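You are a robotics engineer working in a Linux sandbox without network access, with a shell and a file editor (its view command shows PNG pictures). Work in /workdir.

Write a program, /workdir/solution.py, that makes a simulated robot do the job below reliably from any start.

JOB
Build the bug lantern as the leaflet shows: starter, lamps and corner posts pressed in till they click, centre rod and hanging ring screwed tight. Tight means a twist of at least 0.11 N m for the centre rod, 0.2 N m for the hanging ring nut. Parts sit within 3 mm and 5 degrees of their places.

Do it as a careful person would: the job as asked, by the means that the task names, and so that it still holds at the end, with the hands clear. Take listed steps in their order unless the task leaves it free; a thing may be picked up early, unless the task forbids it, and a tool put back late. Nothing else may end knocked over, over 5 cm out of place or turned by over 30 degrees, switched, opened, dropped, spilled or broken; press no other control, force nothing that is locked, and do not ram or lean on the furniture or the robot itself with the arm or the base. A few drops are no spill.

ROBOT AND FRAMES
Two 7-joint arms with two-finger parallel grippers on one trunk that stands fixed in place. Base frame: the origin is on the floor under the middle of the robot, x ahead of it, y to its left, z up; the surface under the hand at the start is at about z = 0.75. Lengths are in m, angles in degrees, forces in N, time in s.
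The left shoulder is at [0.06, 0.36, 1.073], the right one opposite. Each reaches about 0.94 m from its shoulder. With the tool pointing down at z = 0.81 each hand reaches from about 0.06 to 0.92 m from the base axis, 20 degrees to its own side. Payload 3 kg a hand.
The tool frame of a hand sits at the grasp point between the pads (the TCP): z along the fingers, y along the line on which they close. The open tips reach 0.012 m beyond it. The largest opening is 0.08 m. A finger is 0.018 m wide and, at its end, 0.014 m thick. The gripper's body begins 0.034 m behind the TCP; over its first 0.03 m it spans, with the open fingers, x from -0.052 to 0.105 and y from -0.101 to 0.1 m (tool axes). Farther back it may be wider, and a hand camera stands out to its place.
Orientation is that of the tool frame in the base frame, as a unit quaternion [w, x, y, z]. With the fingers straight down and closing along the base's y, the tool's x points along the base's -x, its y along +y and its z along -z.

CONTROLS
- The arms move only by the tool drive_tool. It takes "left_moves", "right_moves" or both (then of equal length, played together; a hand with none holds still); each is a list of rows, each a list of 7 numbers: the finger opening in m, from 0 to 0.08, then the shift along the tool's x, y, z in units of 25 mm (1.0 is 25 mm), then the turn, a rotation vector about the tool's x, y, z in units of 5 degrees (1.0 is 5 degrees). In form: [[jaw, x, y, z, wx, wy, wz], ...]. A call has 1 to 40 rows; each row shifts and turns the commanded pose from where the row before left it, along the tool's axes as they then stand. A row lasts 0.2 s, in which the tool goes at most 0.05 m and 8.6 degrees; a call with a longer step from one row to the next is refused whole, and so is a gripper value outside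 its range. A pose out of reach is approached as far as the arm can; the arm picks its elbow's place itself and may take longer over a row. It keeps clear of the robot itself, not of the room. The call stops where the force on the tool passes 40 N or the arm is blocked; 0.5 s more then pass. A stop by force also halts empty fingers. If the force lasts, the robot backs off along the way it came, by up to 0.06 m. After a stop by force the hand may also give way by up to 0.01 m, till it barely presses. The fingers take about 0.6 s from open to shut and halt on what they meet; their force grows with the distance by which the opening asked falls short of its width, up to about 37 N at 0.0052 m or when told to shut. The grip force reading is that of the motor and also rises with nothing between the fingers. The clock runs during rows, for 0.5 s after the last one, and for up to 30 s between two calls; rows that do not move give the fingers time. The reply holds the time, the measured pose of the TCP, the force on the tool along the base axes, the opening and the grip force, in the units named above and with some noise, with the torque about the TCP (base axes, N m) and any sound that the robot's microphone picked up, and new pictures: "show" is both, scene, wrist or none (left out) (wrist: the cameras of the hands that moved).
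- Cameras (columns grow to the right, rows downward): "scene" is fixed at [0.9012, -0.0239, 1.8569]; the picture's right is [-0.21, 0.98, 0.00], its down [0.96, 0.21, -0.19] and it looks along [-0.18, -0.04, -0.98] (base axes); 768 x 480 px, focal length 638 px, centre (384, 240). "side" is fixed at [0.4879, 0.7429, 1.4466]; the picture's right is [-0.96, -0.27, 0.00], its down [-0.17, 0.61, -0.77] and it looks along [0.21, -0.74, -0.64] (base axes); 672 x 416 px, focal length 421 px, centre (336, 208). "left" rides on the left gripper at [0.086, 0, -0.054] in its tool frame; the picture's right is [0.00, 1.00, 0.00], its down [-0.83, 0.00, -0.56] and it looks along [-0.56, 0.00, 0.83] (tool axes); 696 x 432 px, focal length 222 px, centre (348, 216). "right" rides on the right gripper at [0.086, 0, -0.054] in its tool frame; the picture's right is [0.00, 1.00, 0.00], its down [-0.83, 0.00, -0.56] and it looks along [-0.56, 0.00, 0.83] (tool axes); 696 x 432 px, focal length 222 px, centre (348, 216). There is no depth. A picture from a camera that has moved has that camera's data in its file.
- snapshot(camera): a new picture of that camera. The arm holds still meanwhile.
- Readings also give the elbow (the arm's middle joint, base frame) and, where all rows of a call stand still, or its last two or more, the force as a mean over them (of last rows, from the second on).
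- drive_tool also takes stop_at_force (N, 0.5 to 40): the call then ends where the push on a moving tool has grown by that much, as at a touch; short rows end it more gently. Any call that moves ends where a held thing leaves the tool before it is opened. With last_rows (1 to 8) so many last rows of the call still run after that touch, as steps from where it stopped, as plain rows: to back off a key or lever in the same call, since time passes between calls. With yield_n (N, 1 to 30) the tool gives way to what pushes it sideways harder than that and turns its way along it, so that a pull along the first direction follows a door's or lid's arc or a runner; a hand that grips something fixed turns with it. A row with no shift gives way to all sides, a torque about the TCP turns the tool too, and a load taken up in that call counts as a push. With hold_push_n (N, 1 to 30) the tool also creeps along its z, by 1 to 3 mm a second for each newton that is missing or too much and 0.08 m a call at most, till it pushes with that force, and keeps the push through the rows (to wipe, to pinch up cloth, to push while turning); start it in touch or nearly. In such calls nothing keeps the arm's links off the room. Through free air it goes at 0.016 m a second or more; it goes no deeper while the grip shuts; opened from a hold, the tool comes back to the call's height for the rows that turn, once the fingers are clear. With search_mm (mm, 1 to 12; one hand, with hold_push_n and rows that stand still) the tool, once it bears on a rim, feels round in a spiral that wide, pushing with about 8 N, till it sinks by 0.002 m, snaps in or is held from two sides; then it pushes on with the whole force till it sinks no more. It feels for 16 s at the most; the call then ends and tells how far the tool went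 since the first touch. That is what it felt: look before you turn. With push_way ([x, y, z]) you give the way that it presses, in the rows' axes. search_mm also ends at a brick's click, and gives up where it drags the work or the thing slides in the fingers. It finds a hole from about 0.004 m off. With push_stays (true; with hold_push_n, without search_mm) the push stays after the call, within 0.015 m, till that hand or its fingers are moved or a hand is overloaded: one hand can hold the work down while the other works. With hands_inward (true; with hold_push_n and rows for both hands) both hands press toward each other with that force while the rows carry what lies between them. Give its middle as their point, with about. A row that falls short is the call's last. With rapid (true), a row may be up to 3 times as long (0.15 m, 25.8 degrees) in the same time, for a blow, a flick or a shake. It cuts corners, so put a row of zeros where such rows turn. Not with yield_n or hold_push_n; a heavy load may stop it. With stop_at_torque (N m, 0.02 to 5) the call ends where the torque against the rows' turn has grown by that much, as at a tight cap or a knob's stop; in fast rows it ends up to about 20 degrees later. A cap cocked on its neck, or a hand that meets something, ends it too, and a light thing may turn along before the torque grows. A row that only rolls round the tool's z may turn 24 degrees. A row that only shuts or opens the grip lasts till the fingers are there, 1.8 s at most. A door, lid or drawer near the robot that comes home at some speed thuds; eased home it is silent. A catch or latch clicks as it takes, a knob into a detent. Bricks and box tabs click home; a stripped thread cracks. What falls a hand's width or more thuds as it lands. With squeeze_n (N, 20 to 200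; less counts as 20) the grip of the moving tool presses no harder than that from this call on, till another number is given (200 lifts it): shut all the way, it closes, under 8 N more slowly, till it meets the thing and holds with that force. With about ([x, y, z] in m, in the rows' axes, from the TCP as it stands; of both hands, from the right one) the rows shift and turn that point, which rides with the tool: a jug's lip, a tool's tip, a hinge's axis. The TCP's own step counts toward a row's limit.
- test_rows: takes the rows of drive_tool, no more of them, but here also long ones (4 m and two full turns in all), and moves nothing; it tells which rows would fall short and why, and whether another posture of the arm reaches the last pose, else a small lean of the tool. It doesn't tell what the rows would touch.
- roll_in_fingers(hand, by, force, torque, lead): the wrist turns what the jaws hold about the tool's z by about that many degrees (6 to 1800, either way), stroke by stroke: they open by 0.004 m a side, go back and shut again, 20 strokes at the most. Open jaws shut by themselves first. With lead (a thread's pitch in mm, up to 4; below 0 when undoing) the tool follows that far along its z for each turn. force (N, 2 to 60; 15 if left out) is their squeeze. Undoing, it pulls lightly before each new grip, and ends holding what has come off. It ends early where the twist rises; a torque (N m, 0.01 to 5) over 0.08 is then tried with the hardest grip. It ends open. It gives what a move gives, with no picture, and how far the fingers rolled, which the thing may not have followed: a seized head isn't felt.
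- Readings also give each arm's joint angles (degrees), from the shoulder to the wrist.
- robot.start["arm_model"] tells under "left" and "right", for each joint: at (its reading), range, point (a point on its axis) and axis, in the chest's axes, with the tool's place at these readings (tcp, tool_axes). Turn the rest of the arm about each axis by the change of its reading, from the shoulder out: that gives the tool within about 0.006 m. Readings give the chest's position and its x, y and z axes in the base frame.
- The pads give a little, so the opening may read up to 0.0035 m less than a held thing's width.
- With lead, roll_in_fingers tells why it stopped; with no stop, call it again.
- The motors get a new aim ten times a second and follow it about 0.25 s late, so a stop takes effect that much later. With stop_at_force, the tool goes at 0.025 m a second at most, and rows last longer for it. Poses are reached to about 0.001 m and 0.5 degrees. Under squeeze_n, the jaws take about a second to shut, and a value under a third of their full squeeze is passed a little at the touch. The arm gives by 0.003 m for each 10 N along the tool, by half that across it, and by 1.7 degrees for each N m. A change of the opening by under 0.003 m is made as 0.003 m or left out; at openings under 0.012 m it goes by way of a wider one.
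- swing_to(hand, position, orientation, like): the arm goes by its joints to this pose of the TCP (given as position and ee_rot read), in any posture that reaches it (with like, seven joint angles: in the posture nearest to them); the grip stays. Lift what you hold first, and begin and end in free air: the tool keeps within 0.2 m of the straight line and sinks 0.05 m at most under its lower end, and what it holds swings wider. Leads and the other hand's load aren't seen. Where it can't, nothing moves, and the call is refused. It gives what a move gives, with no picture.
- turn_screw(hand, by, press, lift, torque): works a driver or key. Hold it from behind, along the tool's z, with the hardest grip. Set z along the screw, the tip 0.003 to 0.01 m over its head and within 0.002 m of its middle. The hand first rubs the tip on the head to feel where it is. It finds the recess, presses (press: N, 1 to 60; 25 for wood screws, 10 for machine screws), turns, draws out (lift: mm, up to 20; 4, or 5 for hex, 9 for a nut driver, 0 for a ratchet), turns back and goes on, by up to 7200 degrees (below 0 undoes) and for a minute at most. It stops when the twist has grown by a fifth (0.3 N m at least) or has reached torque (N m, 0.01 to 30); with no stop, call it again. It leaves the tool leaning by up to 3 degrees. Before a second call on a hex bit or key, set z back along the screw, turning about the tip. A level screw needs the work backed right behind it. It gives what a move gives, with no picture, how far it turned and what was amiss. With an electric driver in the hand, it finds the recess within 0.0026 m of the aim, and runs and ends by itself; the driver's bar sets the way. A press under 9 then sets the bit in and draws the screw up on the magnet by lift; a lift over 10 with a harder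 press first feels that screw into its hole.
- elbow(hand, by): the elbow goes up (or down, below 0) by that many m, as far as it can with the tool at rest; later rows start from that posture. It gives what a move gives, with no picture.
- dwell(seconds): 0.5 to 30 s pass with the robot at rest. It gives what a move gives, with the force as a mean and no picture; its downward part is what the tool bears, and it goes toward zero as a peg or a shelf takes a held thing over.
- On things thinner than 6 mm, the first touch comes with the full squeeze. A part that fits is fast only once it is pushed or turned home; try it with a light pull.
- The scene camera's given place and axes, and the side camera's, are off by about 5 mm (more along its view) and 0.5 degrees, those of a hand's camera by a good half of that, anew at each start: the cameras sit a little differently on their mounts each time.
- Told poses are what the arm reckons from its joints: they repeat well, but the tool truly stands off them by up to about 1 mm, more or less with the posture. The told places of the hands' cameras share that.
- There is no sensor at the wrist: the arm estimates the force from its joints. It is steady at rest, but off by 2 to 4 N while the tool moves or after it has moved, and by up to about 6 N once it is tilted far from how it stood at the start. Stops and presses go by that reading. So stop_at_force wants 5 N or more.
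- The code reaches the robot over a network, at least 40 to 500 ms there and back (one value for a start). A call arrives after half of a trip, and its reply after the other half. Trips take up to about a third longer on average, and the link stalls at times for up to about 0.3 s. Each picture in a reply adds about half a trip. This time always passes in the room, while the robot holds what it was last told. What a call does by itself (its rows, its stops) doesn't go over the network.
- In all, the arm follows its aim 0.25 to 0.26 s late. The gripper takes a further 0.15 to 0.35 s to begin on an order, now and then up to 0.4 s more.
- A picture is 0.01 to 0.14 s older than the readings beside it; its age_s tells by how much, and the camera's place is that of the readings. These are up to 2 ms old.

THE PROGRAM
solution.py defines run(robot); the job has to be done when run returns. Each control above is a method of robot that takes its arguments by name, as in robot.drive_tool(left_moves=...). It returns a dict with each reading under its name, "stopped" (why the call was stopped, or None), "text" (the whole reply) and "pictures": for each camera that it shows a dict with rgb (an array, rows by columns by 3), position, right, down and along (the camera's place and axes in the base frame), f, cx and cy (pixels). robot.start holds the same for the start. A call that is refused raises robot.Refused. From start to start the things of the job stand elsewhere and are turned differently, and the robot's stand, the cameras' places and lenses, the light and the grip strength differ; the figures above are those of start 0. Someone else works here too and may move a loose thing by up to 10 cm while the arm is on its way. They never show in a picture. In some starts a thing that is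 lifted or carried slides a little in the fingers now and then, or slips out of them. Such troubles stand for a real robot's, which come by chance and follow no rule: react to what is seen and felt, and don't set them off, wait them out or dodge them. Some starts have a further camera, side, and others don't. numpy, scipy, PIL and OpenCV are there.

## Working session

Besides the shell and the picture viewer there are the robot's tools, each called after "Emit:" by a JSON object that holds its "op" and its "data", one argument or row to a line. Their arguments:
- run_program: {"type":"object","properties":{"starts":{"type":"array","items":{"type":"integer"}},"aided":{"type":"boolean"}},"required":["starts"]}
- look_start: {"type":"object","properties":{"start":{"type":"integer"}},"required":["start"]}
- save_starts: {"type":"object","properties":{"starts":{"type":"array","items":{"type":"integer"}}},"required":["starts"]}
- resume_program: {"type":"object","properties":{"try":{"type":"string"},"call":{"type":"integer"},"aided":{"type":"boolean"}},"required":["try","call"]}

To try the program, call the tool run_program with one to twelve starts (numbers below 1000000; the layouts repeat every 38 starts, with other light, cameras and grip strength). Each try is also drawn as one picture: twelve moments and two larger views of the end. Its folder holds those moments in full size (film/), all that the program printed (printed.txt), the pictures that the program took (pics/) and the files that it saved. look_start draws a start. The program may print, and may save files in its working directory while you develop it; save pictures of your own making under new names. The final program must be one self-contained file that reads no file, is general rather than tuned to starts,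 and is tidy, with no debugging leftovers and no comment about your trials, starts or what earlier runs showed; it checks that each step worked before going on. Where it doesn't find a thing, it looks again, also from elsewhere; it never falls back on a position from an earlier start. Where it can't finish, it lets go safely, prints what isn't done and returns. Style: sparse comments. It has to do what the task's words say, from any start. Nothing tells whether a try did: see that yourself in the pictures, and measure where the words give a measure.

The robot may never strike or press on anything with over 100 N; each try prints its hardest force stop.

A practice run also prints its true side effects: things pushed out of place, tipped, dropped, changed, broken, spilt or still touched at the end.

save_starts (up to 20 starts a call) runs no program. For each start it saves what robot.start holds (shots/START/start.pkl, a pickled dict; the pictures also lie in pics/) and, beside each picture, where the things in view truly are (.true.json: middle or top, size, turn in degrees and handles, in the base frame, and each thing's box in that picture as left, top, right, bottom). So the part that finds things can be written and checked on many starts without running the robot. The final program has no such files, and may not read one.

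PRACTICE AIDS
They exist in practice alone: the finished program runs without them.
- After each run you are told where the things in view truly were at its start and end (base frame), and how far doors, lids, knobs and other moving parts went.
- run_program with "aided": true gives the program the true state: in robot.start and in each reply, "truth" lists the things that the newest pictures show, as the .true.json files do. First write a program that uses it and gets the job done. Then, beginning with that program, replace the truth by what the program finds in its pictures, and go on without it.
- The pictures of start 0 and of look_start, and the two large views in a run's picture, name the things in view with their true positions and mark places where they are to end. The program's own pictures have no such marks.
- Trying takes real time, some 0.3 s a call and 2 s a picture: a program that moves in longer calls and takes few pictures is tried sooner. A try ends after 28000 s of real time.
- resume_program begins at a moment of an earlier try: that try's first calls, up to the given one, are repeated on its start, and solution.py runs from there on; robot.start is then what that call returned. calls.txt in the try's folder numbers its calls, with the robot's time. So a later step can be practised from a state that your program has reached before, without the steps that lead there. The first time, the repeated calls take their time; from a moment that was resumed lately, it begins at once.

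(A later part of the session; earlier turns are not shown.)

```bash
cd /workdir; cat src/c_vision.py
```

```text
# ---------------------------------------------------------------- vision

MOUNT = frame([86.3, 0, -54.1], Y, unit(np.array([-0.8267, 0, -0.5627])), unit(np.array([-0.5627, 0, 0.8267])))


# Brightness, redness and blueness of each material against the table's wood (logarithms), with their spreads.
TINTS = {GREEN: (-0.6, -0.62, 0.12, 0.4, 0.12, 0.17), BLACK: (-1.2, -0.22, 0.33, 0.3, 0.1, 0.15),
         GREY: (0.1, -0.19, 0.29, 0.33, 0.06, 0.1), WOOD: (0.0, -0.01, 0.03, 0.35, 0.06, 0.11),
         VIOLET: (0.0, -0.08, 0.82, 0.35, 0.09, 0.17), BRASS: (-0.1, 0.0, -0.6, 0.45, 0.12, 0.24),
         RED: (-0.6, 0.5, 0.22, 0.4, 0.2, 0.18)}
TINT_OF = np.array([list(TINTS).index({CREAM: GREY, STEEL: GREY, WHITE: GREY, PAD: BLACK}.get(c, c)) for c in range(11)])


class Camera:
    def __init__(self):
        self.mount, self.wood = MOUNT, None


class View:
    """One picture. For a hand's camera it also knows the tool's pose and how far the fingers stood apart."""

    def __init__(self, picture, source, gap=None):
        self.source, self.gap, self.f = source, gap, picture['f']
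        self.centre = np.array([picture['cx'], picture['cy']]) - 0.5
        self.image = cv2.GaussianBlur(picture['rgb'].astype(np.float32), (0, 0), 0.6)
        self.size = np.array(self.image.shape[1::-1])
        axes = Rotation.from_matrix(np.column_stack([picture[k] for k in ('right', 'down', 'along')])).as_matrix()
        self.tool = frame(1000 * np.array(picture['position']), *axes.T) @ inv(MOUNT)
        self.blockers = [] if gap is None else [(PALM, self.tool)] + finger_bodies(self.tool, gap)
        if source.wood is None:
            pixels = self.project(np.column_stack([RNG.uniform([600, -500], [900, 500], (4000, 2)), np.full(4000, TABLE)]))
            colours = np.log(sample(self.image, pixels[self.shows(pixels)][None])[0] + 8)
            order = np.argsort(colours[:, 2] - colours[:, 0])
            source.wood = np.median(colours[order[:len(order) // 3]], axis=0)

    @property
    def camera(self):
        return self.tool @ self.source.mount

    def tints(self):
        """For each pixel, how likely it shows each material."""
        r, g, b = np.moveaxis(np.log(self.image + 8) - self.source.wood, 2, 0).astype(np.float32)
        traits = (r + g + b) / 3, r - g, b - g
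        odds = np.array([(1 + sum(((traits[k] - t[k]) / t[k + 3]) ** 2 for k in range(3)) / 6) ** -4.5 for t in TINTS.values()])
        return odds / (odds.sum(0) + 1e-3)

    def open_area(self, bodies):
        """For each pixel, whether it sees down to the table or a tray past the hands and these bodies."""
        pixels = np.stack(np.meshgrid(*[np.arange(1.5, n, 4) for n in self.size]), -1)
        rays = self.rays(pixels.reshape(-1, 2))
        depth, _, _, owner = cast(self.camera[:3, 3], rays, self.blockers + bodies)
        free = (owner < 0) | (self.camera[2, 3] + depth * rays[:, 2] < TABLE + 12)
        return cv2.resize(cv2.erode(free.reshape(pixels.shape[:2]).astype(np.float32), np.ones((2, 2))), tuple(self.size))

    def project(self, points):
        p = apply(inv(self.camera), points)
        return self.centre + self.f * p[..., :2] / np.maximum(p[..., 2:], 1.0)

    def rays(self, pixels):
        return unit(np.insert((pixels - self.centre) / self.f, 2, 1.0, axis=-1)) @ self.camera[:3, :3].T

    def shows(self, pixels, margin=2):
        return ((pixels > margin) & (pixels < self.size - 1 - margin)).all(-1)


def sample(image, pixels, mode=cv2.INTER_LINEAR):
    p = pixels.astype(np.float32)
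    return cv2.remap(image, p[..., 0], p[..., 1], mode, borderMode=cv2.BORDER_REPLICATE)


def across(view, points, tangents):
    pixels = view.project(points)
    step = view.project(points + 0.5 * tangents) - pixels
    return pixels, unit(step)[:, ::-1] * [1, -1], 2 * np.linalg.norm(step, axis=1)


def outline(view, shape, T, others, most=450):
    """The shape's edge points that should show in the view, with the colour step across each and a weight."""
    origin = view.camera[:3, 3]
    edges = shape.edges
    sight = edges[:, 0] - apply(inv(T), origin)
    front = np.einsum('nkj,nj->nk', edges[:, 2:], sight) < 0
    sharp = np.einsum('nj,nj->n', edges[:, 2], edges[:, 3]) < 0.75
    edges = edges[(front[:, 0] != front[:, 1]) | (sharp & front[:, 0])]
    points = apply(T, edges[:, 0])
    pixels, normals, scale = across(view, points, edges[:, 1] @ T[:3, :3].T)
    keep = np.flatnonzero(view.shows(pixels) & (RNG.random(len(edges)) < 1.2 * scale))[:4 * most]
    edges, points, pixels, normals = edges[keep], points[keep], pixels[keep], normals[keep]
    probes = np.vstack([pixels, pixels - 0.9 * normals, pixels + 0.9 * normals])
    found = cast(origin, view.rays(probes), [(shape, T)] + others)
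    depth, colour, normal, owner = (a.reshape(3, len(edges), *a.shape[1:]) for a in found)
    distance = np.linalg.norm(points - origin, axis=1)
    seen = (depth[0] > distance - 1.2) & ((owner[1] == 0) | (owner[2] == 0))
    seen &= ~((owner[1:] != 0) & (depth[1:] < distance - 4)).any(0)
    step, mean = COLOURS[colour[2]] - COLOURS[colour[1]], COLOURS[colour[2]] + COLOURS[colour[1]]
    level = np.linalg.norm(mean, axis=1, keepdims=True)
    brighter = (step * mean).sum(1, keepdims=True) / level ** 2
    step = np.where(abs(brighter) > 0.25, step, step - brighter * mean)
    vague = (colour[1:] == STEEL).any(0) | ((colour[1:] == WHITE).any(0) & (abs(brighter[:, 0]) < 0.25))
    signed = (np.linalg.norm(step, axis=1) > 0.06 * level[:, 0]) & ~vague
    step = unit(step) * np.where(abs(brighter) > 0.25, 1.0, 1.8) * signed[:, None]
    crease = (normal[1] * normal[2]).sum(1) < 0.8
    weight = np.where(signed, 1.0, np.where(colour[1] != colour[2], 0.7, 0.3 * crease)) * seen
    keep = np.flatnonzero(weight)[:most]
    return edges[keep, :2], step[keep], weight[keep]


def peaks(view, pixels, normals, steps, reach):
    """Offsets and strengths of the clearest edges on a line across each pixel."""
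    offsets = np.arange(-2 * reach - 3, 2 * reach + 4) / 2
    profile = sample(view.image, pixels[:, None] + offsets[:, None] * normals[:, None], cv2.INTER_CUBIC)
    change = profile[:, 2:] - profile[:, :-2]
    signed = np.einsum('nmc,nc->nm', change, steps)
    slope = np.where(steps.any(1)[:, None], signed, np.linalg.norm(change, axis=2))
    a, b, c = slope[:, :-2], slope[:, 1:-1], slope[:, 2:]
    top = (b > a) & (b >= c) & (b > 0)
    place = offsets[2:-2] + top * 0.25 * (a - c) / np.minimum(a - 2 * b + c, -1e-6)
    relative = top * b / (np.linalg.norm(profile[:, 2:-2], axis=2) + 30)
    strength = relative ** 2 / (relative ** 2 + 0.035 ** 2)
    strength *= (0.55 + 0.45 * relative / (relative.max(1, keepdims=True) + 1e-6))
    best = np.argsort(-strength, axis=1)[:, :2 + reach // 2]
    return np.take_along_axis(place, best, 1), np.take_along_axis(strength, best, 1)


def nearest(moves, places, strengths, blur):
    error = places - moves[..., None]
    match = strengths * np.exp(-0.5 * (error / blur) ** 2)
    k = match.argmax(-1)[..., None]
    return np.take_along_axis(error, k, -1)[..., 0], np.take_along_axis(match, k, -1)[..., 0]


def fit(shape, T, views, others, sigma, about=None, blocked=True):
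    """Moves the shape onto the edges in the views. sigma says how far off it may be along and round the axes
    of the frame `about`. Returns the pose, the share of its edges that were found and the information matrix."""
    about = T @ shift(shape.middle) if about is None else about
    sigma = np.asarray(sigma, float)
    start, d, quality, information = inv(about) @ T, np.zeros(6), 0.0, np.zeros((6, 6))
    lines = None
    for stage in range(3):
        F = about @ twist(d * sigma)
        T = F @ start
        if stage < 2:
            lines = [(v, *outline(v, shape, T, others + (v.blockers if blocked else []), 600 // (len(views) + 1)))
                     for v in views]
            lines = [line for line in lines if len(line[1]) > 5]
        if not lines:
            return T, 0.0, information
        rows = []
        for view, edges, steps, weight in lines:
            points = apply(T, edges[:, 0])
            pixels, normals, _ = across(view, points, edges[:, 1] @ T[:3, :3].T)
            moved = [points + 0.1 * a for a in about[:3, :3].T]
            moved += [points + np.radians(0.1) * np.cross(a, points - F[:3, 3]) for a in about[:3, :3].T]
            rows.append((view, pixels, normals, steps, 10 * ((view.project(np.array(moved)) - pixels) * normals).sum(2).T))
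        raw = np.vstack([r[4] for r in rows])
        J, weight = raw * sigma, np.concatenate([line[3] for line in lines])
        spread = np.percentile(np.linalg.norm(J, axis=1), 85)
        reach = int(np.clip(2.5 * spread, 3, 24)) if stage == 0 else 3
        places, strengths = (np.vstack(a) for a in zip(*[peaks(*r[:4], reach) for r in rows]))
        weight = weight / weight.sum()
        tries, blurs = np.zeros((1, 6)), [1.2, 0.9, 0.7, 0.7, 0.7]
        if stage == 0:
            blur = np.clip(spread / 4, 1.0, 2.5)
            grid = np.arange(-reach, reach + 0.1, 0.5)
            table = nearest(np.tile(grid[:, None], len(J)), places, strengths, blur)[1]
            tries = RNG.normal(size=(2500, 6)) * RNG.uniform(0.4, 1.3, (2500, 1)) * (sigma > 0)
            cells = np.clip(np.rint(2 * (tries @ J.T + reach)), 0, len(grid) - 1).astype(int)
            score = table[cells, np.arange(len(J))] @ weight - 0.004 * (tries ** 2).sum(1)
            tries = np.vstack([np.zeros(6), tries[np.argsort(-score)[:15]]])
            blurs = np.geomspace(blur, 0.8, 7)
        for blur in blurs:
            error, match = nearest(tries @ J.T, places, strengths, blur)
            w = 250 * match * weight
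            H = np.einsum('kn,ni,nj->kij', w, J, J, optimize=True) + np.eye(6)
            tries = tries + np.linalg.solve(H, ((w * error) @ J - tries - d)[..., None])[..., 0]
        match = nearest(tries @ J.T, places, strengths, 0.8)[1]
        k = np.argmax(match @ weight - 0.004 * ((tries + d) ** 2).sum(1))
        d, quality = d + tries[k], match[k] @ weight
        information = raw.T @ (raw * (250 * match[k] * weight)[:, None])
    return about @ twist(d * sigma) @ start, quality, information


def colour_match(shape, T, views, others):
    """How well the pictures' colours agree with the shape where it should show."""
    points = apply(T, shape.skin[RNG.integers(len(shape.skin), size=300)] * 0.9 + 0.1 * shape.middle)
    tints, odds = [], []
    for view in views:
        pixels = view.project(points)
        pixels = pixels[view.shows(pixels)]
        _, colour, _, owner = cast(view.camera[:3, 3], view.rays(pixels), [(shape, T)] + others + view.blockers)
        column, row = np.rint(pixels[owner == 0]).astype(int).T
        tints += list(TINT_OF[colour[owner == 0]])
        odds += list(view.tints[TINT_OF[colour[owner == 0]], row, column])
    tints, odds = np.array(tints), np.array(odds)
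    return np.average(odds, weights=np.bincount(tints)[tints] ** -0.5) if len(odds) > 15 else 0.0


def marks(shape, T):
    """Points in the shape with their tints, and points round it, as rows of x, y, z, tint and weight."""
    low, high = apply(T, shape.skin).min(0), apply(T, shape.skin).max(0)
    aims = apply(T, shape.skin[RNG.integers(len(shape.skin), size=900)] * 0.93 + 0.07 * shape.middle)
    eye = (low + high) / 2 + [-170, 0, 300]
    rays = unit(aims - eye)
    depth, colour, _, owner = cast(eye, rays, [(shape, T)])
    points, tints = (eye + rays * depth[:, None])[owner == 0], TINT_OF[colour[owner == 0]]
    share = np.bincount(tints)[tints] ** -0.8 * np.where(tints == TINT_OF[GREY], 0.25, 1)
    pick = RNG.choice(len(points), 48, p=share / share.sum())
    rows = np.column_stack([points[pick], tints[pick], np.full(48, 1 / 48)])
    flat = apply(T, shape.skin)[:, :2]
    rim = cv2.convexHull(flat.astype(np.float32))[:, 0].astype(float)
    rim = np.vstack([rim, rim[:1]])
    length = np.r_[0, np.cumsum(np.linalg.norm(np.diff(rim, axis=0), axis=1))]
    rim = np.column_stack([np.interp(np.linspace(0, length[-1], 24, endpoint=False), length, c) for c in rim.T])
    rim += 9 * unit(np.roll(rim, -1, 0) - np.roll(rim, 1, 0))[:, ::-1] * [1, -1]
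    main = np.bincount(tints[pick]).argmax()
    return np.vstack([rows, np.column_stack([rim, np.full((24, 3), [min(high[2], 10), main, -0.5 / 24])])])


def seeds(kind, views, region, others, count):
    """The poses on the table within the region (x0, x1, y0, y1) whose colours suit the kind best."""
    shape = kind.shape
    cell, pad = 2.5, int(shape.radius / 2.5) + 8
    xs, ys = (np.arange(a - pad * cell, b + pad * cell, cell) for a, b in (region[:2], region[2:]))
    size = len(xs) - 2 * pad, len(ys) - 2 * pad
    areas = [view.open_area(others) for view in views]

    @functools.cache
    def level(z):
        pixels = [v.project(np.stack(np.broadcast_arrays(xs[:, None], ys, TABLE + 2 + z), -1)) for v in views]
        return [(v, p, v.shows(p) * sample(area, p)) for v, p, area in zip(views, pixels, areas)]

    @functools.cache
    def chart(z, tint):
        odds = sum(seen * sample(v.tints[tint], p) for v, p, seen in level(z))
        return cv2.GaussianBlur((odds + 0.02) / (sum(seen for _, _, seen in level(z)) + 0.15), (0, 0), 0.8)

    found = []
    for rest in kind.rests:
        rows = marks(shape, rest)
        for yaw in np.arange(-kind.swivel, kind.swivel, 90 / int(shape.radius / 10 + 3)):
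            score = np.zeros(size, np.float32)
            cells = np.rint(apply(turn(Z, yaw), rows[:, :3])[:, :2] / cell).astype(int) + pad
            for (i, j), (_, _, z, tint, weight) in zip(cells, rows):
                score += weight * chart(5 * round(z / 5), int(tint))[i:i + size[0], j:j + size[1]]
            tops = np.argwhere(score == cv2.dilate(score, np.ones((9, 9))))
            tops = tops[np.argsort(-score[tuple(tops.T)])[:4]]
            found += [(score[i, j], shift(xs[i + pad], ys[j + pad], TABLE + 2) @ turn(Z, yaw) @ rest) for i, j in tops]
    found.sort(key=lambda f: -f[0])
    return [T for score, T in found if score > 0.55 * found[0][0]][:60 * count]


def alike(kind, A, B, distance, angle):
    if np.linalg.norm(apply(A, kind.shape.middle) - apply(B, kind.shape.middle)) > distance:
        return False
    return max(np.trace((A @ S)[:3, :3].T @ B[:3, :3]) for S in kind.turns) > 1 + 2 * np.cos(np.radians(angle))


def clearest(views, shape, T, others, count=3):
    """The views that show most of the shape."""
    points = apply(T, shape.skin[RNG.integers(len(shape.skin), size=60)] * 0.9 + 0.1 * shape.middle)

    def merit(view):
        pixels = view.project(points)
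        depth, _, _, owner = cast(view.camera[:3, 3], view.rays(pixels), [(shape, T)] + others + view.blockers)
        return ((owner == 0) * view.shows(pixels) / depth).sum()

    return views if len(views) <= count else sorted(views, key=merit)[-count:]


def settle(kind, T, views, others, sigma):
    """Fits a resting thing; sigma is its doubt sideways, in height, in tilt and in yaw. Returns pose and credit."""
    side, height, tilt, yaw = sigma
    about, views = shift(apply(T, kind.shape.middle)), clearest(views, kind.shape, T, others)
    T, quality, _ = fit(kind.shape, T, views, others, [side, side, height, tilt, tilt, yaw], about)
    return T, quality / kind.quality * min(1.0, 0.25 + colour_match(kind.shape, T, views, others))


def search(kind, views, region, others, taken=(), count=8):
    """The likeliest pose of a thing of this kind in the region, away from the poses already taken."""
    tried, best, spacing = [], (None, 0.0), 8 + np.ptp(kind.shape.skin[:, :2], axis=0).min() / 2
    for T in seeds(kind, views, region, others, count):
        if any(alike(kind, T, S, spacing, 180) for S in taken) or any(alike(kind, T, S, 14, 20) for S in tried):
            continue
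        tried.append(T)
        T, _ = settle(kind, T, views, others, (3, 1.5, 1, 250 / kind.shape.radius))
        T, credit = settle(kind, T, views, others, (1.5, 1, 60 / kind.shape.radius, 120 / kind.shape.radius))
        if credit > best[1] and not any(alike(kind, T, S, spacing, 180) for S in taken):
            best = T, credit
        if len(tried) == count:
            break
    return best


def calibrate(views, base=None):
    """Finds how a hand's camera sits on its mount, from the fingers and, if it is known, the base in its pictures."""
    source, terms = views[0].source, []

    def term(view, T, information, about, doubt):
        spread = np.linalg.inv(information + 1e-3 * np.eye(6)) + np.diag(np.square(doubt))
        return view.tool, inv(view.camera) @ about, inv(T) @ about, np.linalg.cholesky(np.linalg.inv(spread)).T

    def misses(d):
        mount, moved = MOUNT @ twist(d[:6]), twist(np.r_[d[6:9], 0, 0, d[9]])
        rows = [W @ untwist(inv(tool @ mount @ seen) @ (base @ moved if on_base else tool) @ local)
                for on_base, (tool, seen, local, W) in terms]
        return np.concatenate(rows + [d[:6] / [3, 3, 3, 0.3, 0.3, 0.3], d[6:] / [9, 9, 0.7, 9]])

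    for view in views:
        pair, T = finger_pair(view.gap), view.tool
        for sigma in ([3, 3, 3, 0.1, 0.1, 0.1], [1, 1, 1, 0.2, 0.2, 0.2]):
            T, quality, information = fit(pair, T, [view], [], sigma, view.tool, blocked=False)
        if quality > 0.6:
            terms.append((False, term(view, T, information, T, [0.6, 0.15, 0.6, 0.08, 0.5, 0.08])))
        if base is not None:
            about = base @ shift(0, 0, 35)
            T, quality, information = fit(BASE, base, [view], [], [2, 2, 1, 0.25, 0.25, 0.7], about)
            if quality > 0.35:
                terms.append((True, term(view, T, information, T @ shift(0, 0, 35), [0.5, 0.5, 0.5, 0.1, 0.1, 0.1])))
    source.mount = MOUNT @ twist(least_squares(misses, np.zeros(10), loss='soft_l1').x[:6])
```

```bash
cd /workdir; cat src/d_hand.py src/e_plan.py
```

```text
# ---------------------------------------------------------------- arms and hands

class Setback(Exception):
    """A step did not go as planned."""


class Arm:
    """One arm's kinematics, for many postures at once."""

    def __init__(self, start, name):
        model = start['arm_model'][name]
        chest = frame(1000 * np.array(start['chest position']), *start['chest axes'])
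        self.zero = np.array(model['at'], float)
        self.points = apply(chest, 1000 * np.array(model['point']))
        self.axes = unit(np.array(model['axis']) @ chest[:3, :3].T)
        self.tool = chest @ frame(1000 * np.array(model['tcp']), *model['tool_axes'])
        self.low, self.high = (np.array(model['range']) + [9, -9]).T
        self.low[3] = 34

    def forward(self, joints):
        """The tool's pose, and a point and the direction of each joint's axis."""
        R, t, points, axes = np.tile(np.eye(3), (len(joints), 1, 1)), np.zeros((len(joints), 3)), [], []
        for p, a, angle in zip(self.points, self.axes, np.radians(joints - self.zero).T[:, :, None, None]):
            points.append(R @ p + t)
            axes.append(R @ a)
            K = np.cross(np.eye(3), a)
            R = R @ (np.eye(3) + np.sin(angle) * K + (1 - np.cos(angle)) * K @ K)
            t = points[-1] - R @ p
        T = np.tile(np.eye(4), (len(joints), 1, 1))
        T[:, :3, :3], T[:, :3, 3] = R, t
        return T @ self.tool, np.stack(points, 1), np.stack(axes, 1)

    def guess(self, goals):
        reach = goals[:, :3, 3] - 200 * goals[:, :3, 2] - self.points[0]
        joints = np.tile([0.0, 30, 0, 80, 0, 70, 0], (len(goals), 1))
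        joints[:, 0] = np.degrees(np.arctan2(reach[:, 1], reach[:, 0])) * np.sign(self.axes[0, 2])
        T, _, axes = self.forward(joints)
        rest = Rotation.from_matrix(goals[:, :3, :3] @ T[:, :3, :3].transpose(0, 2, 1)).as_quat()
        roll = 2 * np.degrees(np.arctan2((rest[:, :3] * axes[:, 6]).sum(1), rest[:, 3]))
        middle = (self.low[6] + self.high[6]) / 2
        joints[:, 6] = np.clip(middle + wrap(roll - middle), self.low[6], self.high[6])
        return joints

    def solve(self, goals, joints=None):
        """Joint angles for the goals, and by how much the tool then misses each."""
        joints = self.guess(goals) if joints is None else np.tile(joints, (len(goals), 1))
        for _ in range(30):
            T, points, axes = self.forward(joints)
            swing = Rotation.from_matrix(goals[:, :3, :3] @ T[:, :3, :3].transpose(0, 2, 1)).as_rotvec()
            error = np.hstack([goals[:, :3, 3] - T[:, :3, 3], 300 * swing])
            if abs(error).max() < 0.05:
                break
            J = np.concatenate([np.cross(axes, T[:, None, :3, 3] - points), 300 * axes], 2)
            for _ in range(2):
                step = np.degrees(J @ np.linalg.solve(J.transpose(0, 2, 1) @ J + 100 * np.eye(6), error[..., None]))[..., 0]
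                J = J * ~((joints <= self.low) & (step < 0) | (joints >= self.high) & (step > 0))[..., None]
            step /= np.maximum(1, abs(step).max(1, keepdims=True) / 15)
            joints = np.clip(joints + step, self.low, self.high)
        return joints, np.linalg.norm(error, axis=1)

    def knuckles(self, joints):
        """Middles of balls of radius LINK that cover the wrist and the forearm."""
        T, points, axes = self.forward(joints)
        wrist, back = points[:, 5], unit(points[:, 3] - points[:, 5])
        balls = [wrist + d * back + s * axes[:, 5] for d in (0, 90, 180, 280) for s in (-40, 40)]
        return np.stack(balls + [(wrist + T[:, :3, 3] - 207 * T[:, :3, 2]) / 2], 1)


class Hand:
    def __init__(self, robot, name):
        self.robot, self.name, self.side = robot, name, 1 if name == 'left' else -1
        self.arm, self.camera, self.jaw = Arm(robot.start, name), Camera(), 80.0
        self.part = self.grip = self.source = None
        self.read(robot.start)

    def read(self, reply):
        w, x, y, z = reply[self.name + '_ee_rot']
        self.pose = frame(1000 * np.array(reply[self.name + '_position']), *Rotation.from_quat([x, y, z, w]).as_matrix().T)
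        self.joints = np.array(reply[self.name + '_joint angles'])
        self.gap = 1000 * reply[self.name + '_finger_gap']
        self.force = np.array(reply[self.name + '_wrist_force'])
        self.torque = np.array(reply[self.name + '_torque'])
        self.stopped, self.heard = reply['stopped'] or '', str(reply.get('heard') or '')

    def rows(self, poses, stride=45.0):
        rows, here = [], self.pose
        for goal in poses:
            d = untwist(inv(here) @ goal)
            count = int(max(np.linalg.norm(d[:3]) / stride, np.linalg.norm(d[3:]) / 8.2)) + 1
            rows += [np.r_[d[:3] @ turn(d[3:], k / count)[:3, :3], d[3:]] / count for k in range(count)]
            here = goal
        return rows

    def scaled(self, rows):
        return {self.name + '_moves': [[min(float(self.jaw), 80) / 1000, *map(float, row[:3] / 25), *map(float, row[3:] / 5)] for row in rows]}

    def drive(self, rows, still=0, **options):
        """Plays the rows. Returns whether a stop that was asked for ended them."""
        rows = list(rows) + [np.zeros(6)] * still
        for first in range(0, len(rows), 40):
            self.read(self.robot.drive_tool(**self.scaled(rows[first:first + 40]), **options))
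            if 'left the tool' in self.stopped or (self.stopped and not options):
                raise Setback(f'the {self.name} hand {self.stopped}')
            if self.stopped:
                return True
        return False

    def move(self, *poses, stride=45.0, still=0, **options):
        return self.drive(self.rows(poses, stride), still, **options)

    def swing(self, goal):
        x, y, z, w = Rotation.from_matrix(goal[:3, :3]).as_quat().tolist()
        like = self.arm.solve(goal[None])[0][0].tolist()
        self.read(self.robot.swing_to(hand=self.name, position=(goal[:3, 3] / 1000).tolist(), orientation=[w, x, y, z], like=like))
        self.drive([], 2)

    def falls_short(self, poses):
        rows = self.rows(poses)
        return len(rows) <= 40 and 'short by' in self.robot.test_rows(**self.scaled(rows))['text']

    def open(self, width):
        self.jaw = width
        self.drive([], 1)

    def look(self):
        view = View(self.robot.snapshot(camera=self.name)['pictures'][self.name], self.camera, self.gap)
        self.pose = view.tool
        return view

    def bodies(self):
        return [(BODY, self.pose)] + finger_bodies(self.pose, self.gap)


# ---------------------------------------------------------------- planning

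FIRST_TURN, STROKE = 60.0, 180.0


@dataclass(eq=False)
class Thing:
    """Its place is in the frame of its holder (a hand or another thing) if it has one; None while it is lost."""
    kind: Kind
    place: np.ndarray = None
    holder: object = None
    done: bool = False

    @property
    def pose(self):
        return self.place if self.holder is None else self.holder.pose @ self.place

    @property
    def known(self):
        return self.place is not None and (not isinstance(self.holder, Thing) or self.holder.known)

    def put(self, pose, holder=None):
        self.holder, self.place = holder, pose if holder is None else inv(holder.pose) @ pose


@dataclass(eq=False)
class Grip:
    """tool is the tool's pose in the part's frame; skew is how far the closing jaws will turn the part."""
    tool: np.ndarray
    spot: Spot
    cost: float
    skew: float = 0.0

    @property
    def opening(self):
        skew = np.radians(abs(self.skew))
        return min(80.0, self.spot.width / np.cos(skew) + 18 * np.tan(skew) + 12)

    @property
    def stands(self):
        """Whether the hand could stand the part up with this grip."""
        return self.tool[2, 2] < -0.55 and not self.skew and min(headroom(above(self.tool, TABLE), self.release)) > 8

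    @property
    def release(self):
        return self.spot.width + 6


@dataclass(eq=False)
class Placing:
    """seat is the part's pose in the base's frame; the hand lets go when the part is `early` mm above it."""
    seat: np.ndarray
    early: float
    cost: float


@functools.cache
def hand_volume(gap):
    """The boxes of the fingers and those of the rest of the hand."""
    fingers = np.array(FINGER_BOXES) + [0, 0, gap / 2, gap / 2, 0, 0]
    return np.vstack([fingers, fingers[:, [0, 1, 3, 2, 4, 5]] * [1, 1, -1, -1, 1, 1]]), np.array(HAND_BOXES) + [-2, 2] * 3


def room(points, tool, gap, most=12.0):
    """How far the hand at this pose stays from the points, up to `most`."""
    local = tool[:3, :3].T.astype(np.float32) @ points.T - (tool[:3, 3] @ tool[:3, :3]).astype(np.float32)[:, None]
    local = local[:, (local[2] < 11 + most) & (abs(local[0]) < 116 + most) & (abs(local[1]) < 106 + most)]
    fingers, body = hand_volume(round(gap))
    for boxes, p in ((fingers, local[:, abs(local[0]) < 10 + most]), (body, local[:, local[2] < most - 32])):
        x, y, z = (np.maximum(boxes[:, 2 * k, None] - p[k], p[k] - boxes[:, 2 * k + 1, None]) for k in range(3))
        most = np.maximum(np.maximum(x, y), z).min(initial=most)
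    return float(most)


def headroom(tool, gap):
    """The heights of the fingers and of the rest of the hand above the table."""
    return [(boxes.reshape(-1, 3, 2) * tool[2, :3, None]).min(2).sum(1).min() + tool[2, 3] - TABLE for boxes in hand_volume(round(gap))]


def skin_of(bodies):
    return np.vstack([apply(T, shape.skin) for shape, T in bodies] or [np.zeros(3)]).astype(np.float32)


def pointing(target, way, lean):
    """A pose at the target whose camera and wrist lie toward the horizontal direction `way`."""
    return shift(target) @ turn(Z, np.degrees(np.arctan2(way[1], way[0]))) @ turn(Y, lean) @ turn(X, 180)


def all_grips(kind, pose=UP):
    level = np.cross(Z, pose[:3, 2]) @ pose[:3, :3]
    levelled = turn(Z, np.degrees(np.arctan2(level[1], level[0])) if np.linalg.norm(level) > 0.3 else 0)
    leans = [turn(Y, lean) @ turn(X, 180) for lean in range(-180, 180, 15)]
    return [Grip(shift(spot.x, 0, spot.z) @ (levelled if spot.spins is ROUND else UP) @ spin @ lean, spot, spot.cost)
            for spot in kind.spots for spin in spot.spins for lean in leans]


class Planner:
    def __init__(self, hands, things):
        self.hands, self.things, self.failed = hands, things, []
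        self.base, self.rack, self.tray, self.leaflet, *self.parts = things

    def other(self, hand):
        return self.hands[hand is self.hands[0]]

    def bodies(self, *without):
        return [(t.kind.shape, t.pose) for t in self.things if t.known and t not in without and t.holder not in without]

    def has_failed(self, hand, pose):
        return any(h is hand and sum(apart(T, pose)) < 10 for h, T in self.failed)

    def strain(self, hand, tools, gaps, points, stroke=0.0):
        """How awkward each pose is for the hand, coming down from above; infinite where it cannot be done."""
        leans = angle_between(tools[:, :3, 2], -Z)
        costs, upright = np.full(len(tools), np.inf), np.flatnonzero(leans < 64)
        if not len(upright):
            return costs
        keys = np.c_[tools[upright].reshape(-1, 16), gaps[upright]].round(2) + 0.0
        _, first, back = np.unique(keys, axis=0, return_index=True, return_inverse=True)
        poses, gaps = tools[upright[first]], gaps[upright[first]]
        joints, miss = hand.arm.solve(poses)
        end, balls = joints[:, 6] - hand.side * stroke, hand.arm.knuckles(joints)
        links = np.minimum(cKDTree(points).query(balls, distance_upper_bound=LINK + 30)[0], balls[..., 2] - TABLE).min(1) - LINK
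        margin = np.minimum(joints - hand.arm.low, hand.arm.high - joints)
        found = np.maximum(0, [15, 15, 15, 22, 15, 15, 15] - margin).sum(1) / 7 + abs(joints[:, 6] - hand.joints[6]) / 500
        found += np.maximum(0, -hand.side * poses[:, 1, 3] - 120) / 20
        found[(miss > 1) | (links < 0) | (end < hand.arm.low[6]) | (end > hand.arm.high[6])] = np.inf
        near = points[np.linalg.norm(points[:, :2] - poses[:, :2, 3].mean(0), axis=1) < 330]
        for i in np.flatnonzero(found < np.inf):
            fingers, body = headroom(poses[i], gaps[i])
            free = 0.0 if fingers < 1 or self.has_failed(hand, poses[i]) else min(body, 12.0)
            for height in (0, 14, 40):
                free = room(near, above(poses[i], height), gaps[i], free) if free > 0.5 else free
            found[i] += 6 / (free + 0.5) + 12 / (links[i] + 4) if free > 0.5 else np.inf
        costs[upright] = found[back.ravel()] + leans[upright] / 30 + np.maximum(0, leans[upright] - 50) / 5
        return costs

    @staticmethod
    def floor(part, pose):
        return apply(pose, part.kind.shape.skin)[:, 2].min() - TABLE

    def reaches(self, part):
        """The grips on a resting part that come from above with level jaws and keep off its support."""
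        pose, floor, grips = part.pose, self.floor(part, part.pose), []
        for grip in all_grips(part.kind, pose):
            tool = pose @ grip.tool
            if tool[2, 2] < -0.45 and abs(tool[2, 1]) < 0.14:
                finger = headroom(tool, grip.opening)[0]
                lift = max(0, floor + 2.2 - finger)
                grips += [Grip(inv(pose) @ above(tool, lift + extra), grip.spot, grip.cost + extra / 3)
                          for extra in (0, 4)[:1 + (finger < floor + 8)] if lift + extra < 14]
        return grips

    def askew(self, part):
        """Grips that are turned against the part, for one that lies too far off for a square grip."""
        pose, grips = part.pose, []
        for grip in RNG.choice(self.reaches(part), 2000):
            skew, lean, back, along = RNG.uniform([-60, -7, 0, -6], [60, 7, 8, 6])
            tool = pose @ shift(0, 0, along) @ grip.tool @ turn(Y, lean)
            tool = spun(tool, tool[:3, 3], Z, skew)
            tool = shift(-back * unit(tool[:2, 2]), 0) @ tool
            grips.append(Grip(inv(pose) @ tool, grip.spot, grip.cost + back / 4 + (skew / 22) ** 2, skew))
        return grips

    def ranked(self, hand, grips, part, stroke=0.0):
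        """Those of the grips that the hand can take on the part, easiest first."""
        costs = self.strain(hand, part.pose @ np.reshape([g.tool for g in grips], (-1, 4, 4)),
                            np.array([g.opening for g in grips]), skin_of(self.bodies()), stroke)
        return sorted((replace(g, cost=g.cost + c) for g, c in zip(grips, costs) if c < np.inf), key=lambda g: g.cost)

    def picks(self, hand, part):
        return self.ranked(hand, self.reaches(part), part)

    def placings(self, hand, part, grips, seats=None):
        """For each grip, the easiest way to set the part into a free seat, or None."""
        kind, base = part.kind, self.base.pose
        taken = [t.place[:3, 3] for t in self.things if t.holder is self.base]
        seats = seats or [seat @ S for seat in kind.seats for S in kind.turns
                          if all(np.linalg.norm(seat[:3, 3] - p) > 12 for p in taken)]
        ways = list(itertools.product(seats, (0, 4, 7) if kind.name == 'wire grid' else (0,)))
        gaps, points = np.repeat([g.release for g in grips], len(ways)), skin_of(self.bodies(part))
        ends = [[above(base @ seat, early) @ turn(Z, -angle) for seat, early in ways] @ np.array([g.tool for g in grips])[:, None]
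                for angle in (0, FIRST_TURN)[:1 + (kind.fastening == 'screw')]]
        costs = np.max([self.strain(hand, tools.reshape(-1, 4, 4), gaps, points) for tools in ends], 0).reshape(len(grips), -1)
        far_first = [-0.01, 0.04 * hand.side * (kind.name == 'lamp'), 0]
        costs += [3 + early / 7 + base[:3, :3] @ seat[:3, 3] @ far_first for seat, early in ways]
        return [Placing(*ways[row.argmin()], row.min()) if row.min() < np.inf else None for row in costs]

    def prospects(self, hand, part, grips):
        """The grips, costed by what follows: a seat, standing the part up or just turning it round."""
        leans = [angle_between((part.pose @ g.tool)[:3, 2], -Z) for g in grips]
        return [replace(g, cost=g.cost + (p.cost if p else 25 if g.stands else 50 + lean / 5))
                for g, p, lean in zip(grips, self.placings(hand, part, grips) if grips else [], leans) if p or part.holder is None]

    def choose_pick(self, parts):
        """The part, hand and grip that lead to a seat most easily."""
        ways = [(part, hand, g) for part in parts for hand in self.hands for g in self.prospects(hand, part, self.picks(hand, part))]
        ways = ways or [(part, hand, g) for part in parts if part.holder is None
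                        for hand in self.hands for g in self.ranked(hand, self.askew(part), part)]
        if not ways:
            raise Setback(f'there is no way to take the {parts[0].kind.name}')
        return min(ways, key=lambda way: way[2].cost)

    def grounded(self, thing, pose, within=5.0):
        """The pose set down flat on the table or in the tray beneath it, if it is nearly so."""
        shape = thing.kind.shape
        middle = apply(pose, shape.middle)
        for rest in thing.kind.rests:
            up = pose[:3, :3] @ rest[2, :3]
            if up[2] > 0.99:
                pose = spun(pose, middle, unit(np.cross(up, Z)), angle_between(up, Z))
        in_tray = thing in self.parts and any((abs(apply(inv(t.pose), middle)[:2]) < [124, 164]).all()
                                              for t in (self.rack, self.tray) if t.known)
        drop = apply(pose, shape.skin)[:, 2].min() - TABLE - 4 * in_tray
        return above(pose, -drop * (drop < within))

    def free_places(self, hand, rest, points):
        """Poses like the given one, in every yaw, in which the held part would lie clear of everything."""
        part, shape, tree = hand.part, hand.part.kind.shape, cKDTree(points[points[:, 2] > TABLE + 6, :2])
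        (x, right, _), left = self.tray.pose[:3, 3], self.rack.pose[1, 3]
        sites = np.array(list(itertools.product(x + np.arange(-100, 200, 12), np.arange(right - 144, left + 145, 12), [TABLE])))
        far = np.maximum(np.linalg.norm((sites - hand.arm.points[0])[:, :2], axis=1) - 700, 0)
        for yaw in range(0, 360, 20):
            lying = turn(Z, yaw) @ shift(-apply(rest, shape.middle)) @ rest
            free = tree.query(sites[:, None, :2] + apply(lying, shape.skin[::len(shape.skin) // 40])[:, :2])[0].min(1)
            merit = np.where((free > 9) & (far < 150), np.minimum(free, 45) - far / 5, -np.inf)
            for _ in range(3):
                if merit.max() > -np.inf:
                    site = sites[merit.argmax()]
                    merit[np.linalg.norm(sites - site, axis=1) < 45] = -np.inf
                    T = self.grounded(part, shift(site) @ lying, 100)
                    yield above(T, max(0, self.floor(part, T) + 2 - headroom(T @ hand.grip.tool, hand.grip.release)[0]))

    def laying(self, hand):
        """The pose in which to set the held part down so that it is easiest to go on from there."""
        part, points = hand.part, skin_of(self.bodies(hand.part))
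        held, best = part.place, (np.inf, None)
        for rest in [hand.source] + [UP] * bool(replace(hand.grip, skew=0).stands):
            poses, onward = list(self.free_places(hand, rest, points)), None
            costs = self.strain(hand, np.reshape(poses, (-1, 4, 4)) @ hand.grip.tool, np.full(len(poses), hand.grip.release), points)
            for i in np.flatnonzero(costs < np.inf):
                part.put(self.grounded(part, poses[i], 100))
                onward = onward or self.prospects(hand, part, self.reaches(part))
                cost = costs[i] / 2 + min([g.cost for g in self.ranked(hand, onward, part)], default=100) + RNG.random()
                best = min(best, (cost, poses[i]), key=lambda way: way[0])
        part.place, part.holder = held, hand
        return best[1]

    def wrench(self, part):
        """The hand and grip for turning a started part from above."""
        spot = part.kind.spots[0]
        grips = [Grip(shift(0, 0, spot.z) @ spin @ turn(X, 180), spot, 0.0) for spin in spot.spins]
        ways = [(hand, g) for hand in self.hands for g in self.ranked(hand, grips, part, STROKE)]
        if not ways:
            raise Setback(f'there is no way to turn the {part.kind.name}')
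        return min(ways, key=lambda way: way[1].cost + apart(way[0].pose, part.pose)[0] / 200)

    def arm_room(self, hand, poses, joints, stance=None):
        """How far the hand and its arm stay from the other one, as that stands or at the given pose and joint angles."""
        other = self.other(hand)
        pose, angles = stance or (other.pose, other.joints)
        load = [(other.part.kind.shape, other.part.pose)] if other.part else []
        points = skin_of([(BODY, pose)] + finger_bodies(pose, other.gap) + load)[::4]
        mine, theirs = hand.arm.knuckles(joints).reshape(-1, 3), other.arm.knuckles(angles[None])[0]
        hand_to_arm = min(room(theirs.astype(np.float32), T, 80, 100 + LINK) for T in poses) - LINK
        arm_to_arm = np.linalg.norm(mine[:, None] - theirs, axis=2).min() - 2 * LINK
        if hand.part:
            carried = skin_of([(hand.part.kind.shape, T @ hand.part.place) for T in poses])[::5]
            hand_to_arm = min(hand_to_arm, room(carried, pose, 80, 100))
        return min(hand_to_arm, arm_to_arm, cKDTree(points).query(mine)[0].min() - LINK,
                   *[room(points, T, 80, 100) for T in poses])

    def route(self, hand, goal, berth=35.0):
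        """Poses that lead up, across and down to the goal, clear of everything; None if there are none."""
        points = skin_of(self.bodies(*[h.part for h in self.hands if h.part]))
        tree, load = cKDTree(points), apply(hand.part.place, hand.part.kind.shape.skin[::3]) if hand.part else np.zeros((1, 3))
        for level in max(hand.pose[2, 3], goal[2, 3]) + np.arange(0, 260, 25):
            a, b = (above(T, level - T[2, 3]) for T in (hand.pose, goal))
            first, last = hand.arm.solve(a[None], hand.joints), hand.arm.solve(b[None])
            steps = np.linspace(0, 1, 60)[:, None]
            joints = first[0] + steps * (last[0] - first[0])
            poses = hand.arm.forward(joints)[0]
            ends = [untwist(inv(P) @ T) * (miss < 8) for P, T, miss in ((poses[0], a, first[1]), (poses[-1], b, last[1]))]
            poses = np.array([P @ twist(ends[0] + s * (ends[1] - ends[0])) for P, s in zip(poses, steps)])
            length = np.r_[0, np.cumsum([max(np.divide(apart(*pair), (44, 8))) for pair in zip(poses, poses[1:])])]
            keep = np.searchsorted(length, np.linspace(0, length[-1], int(1.25 * length[-1]) + 2) - 1e-9)
            poses, joints = poses[keep], joints[keep]
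            if (tree.query(np.vstack([apply(T, load) for T in poses]), distance_upper_bound=30)[0].min() > 22
                    and tree.query(hand.arm.knuckles(joints), distance_upper_bound=LINK + 30)[0].min() > LINK + 15
                    and all(room(points, T, 80, 20) >= 20 for T in poses)):
                joints = np.vstack([joints, hand.arm.solve(goal[None], joints[-1])[0]])
                return [*poses, goal] if self.arm_room(hand, [*poses[1:], goal], joints[1:]) > berth else None
        return None
```

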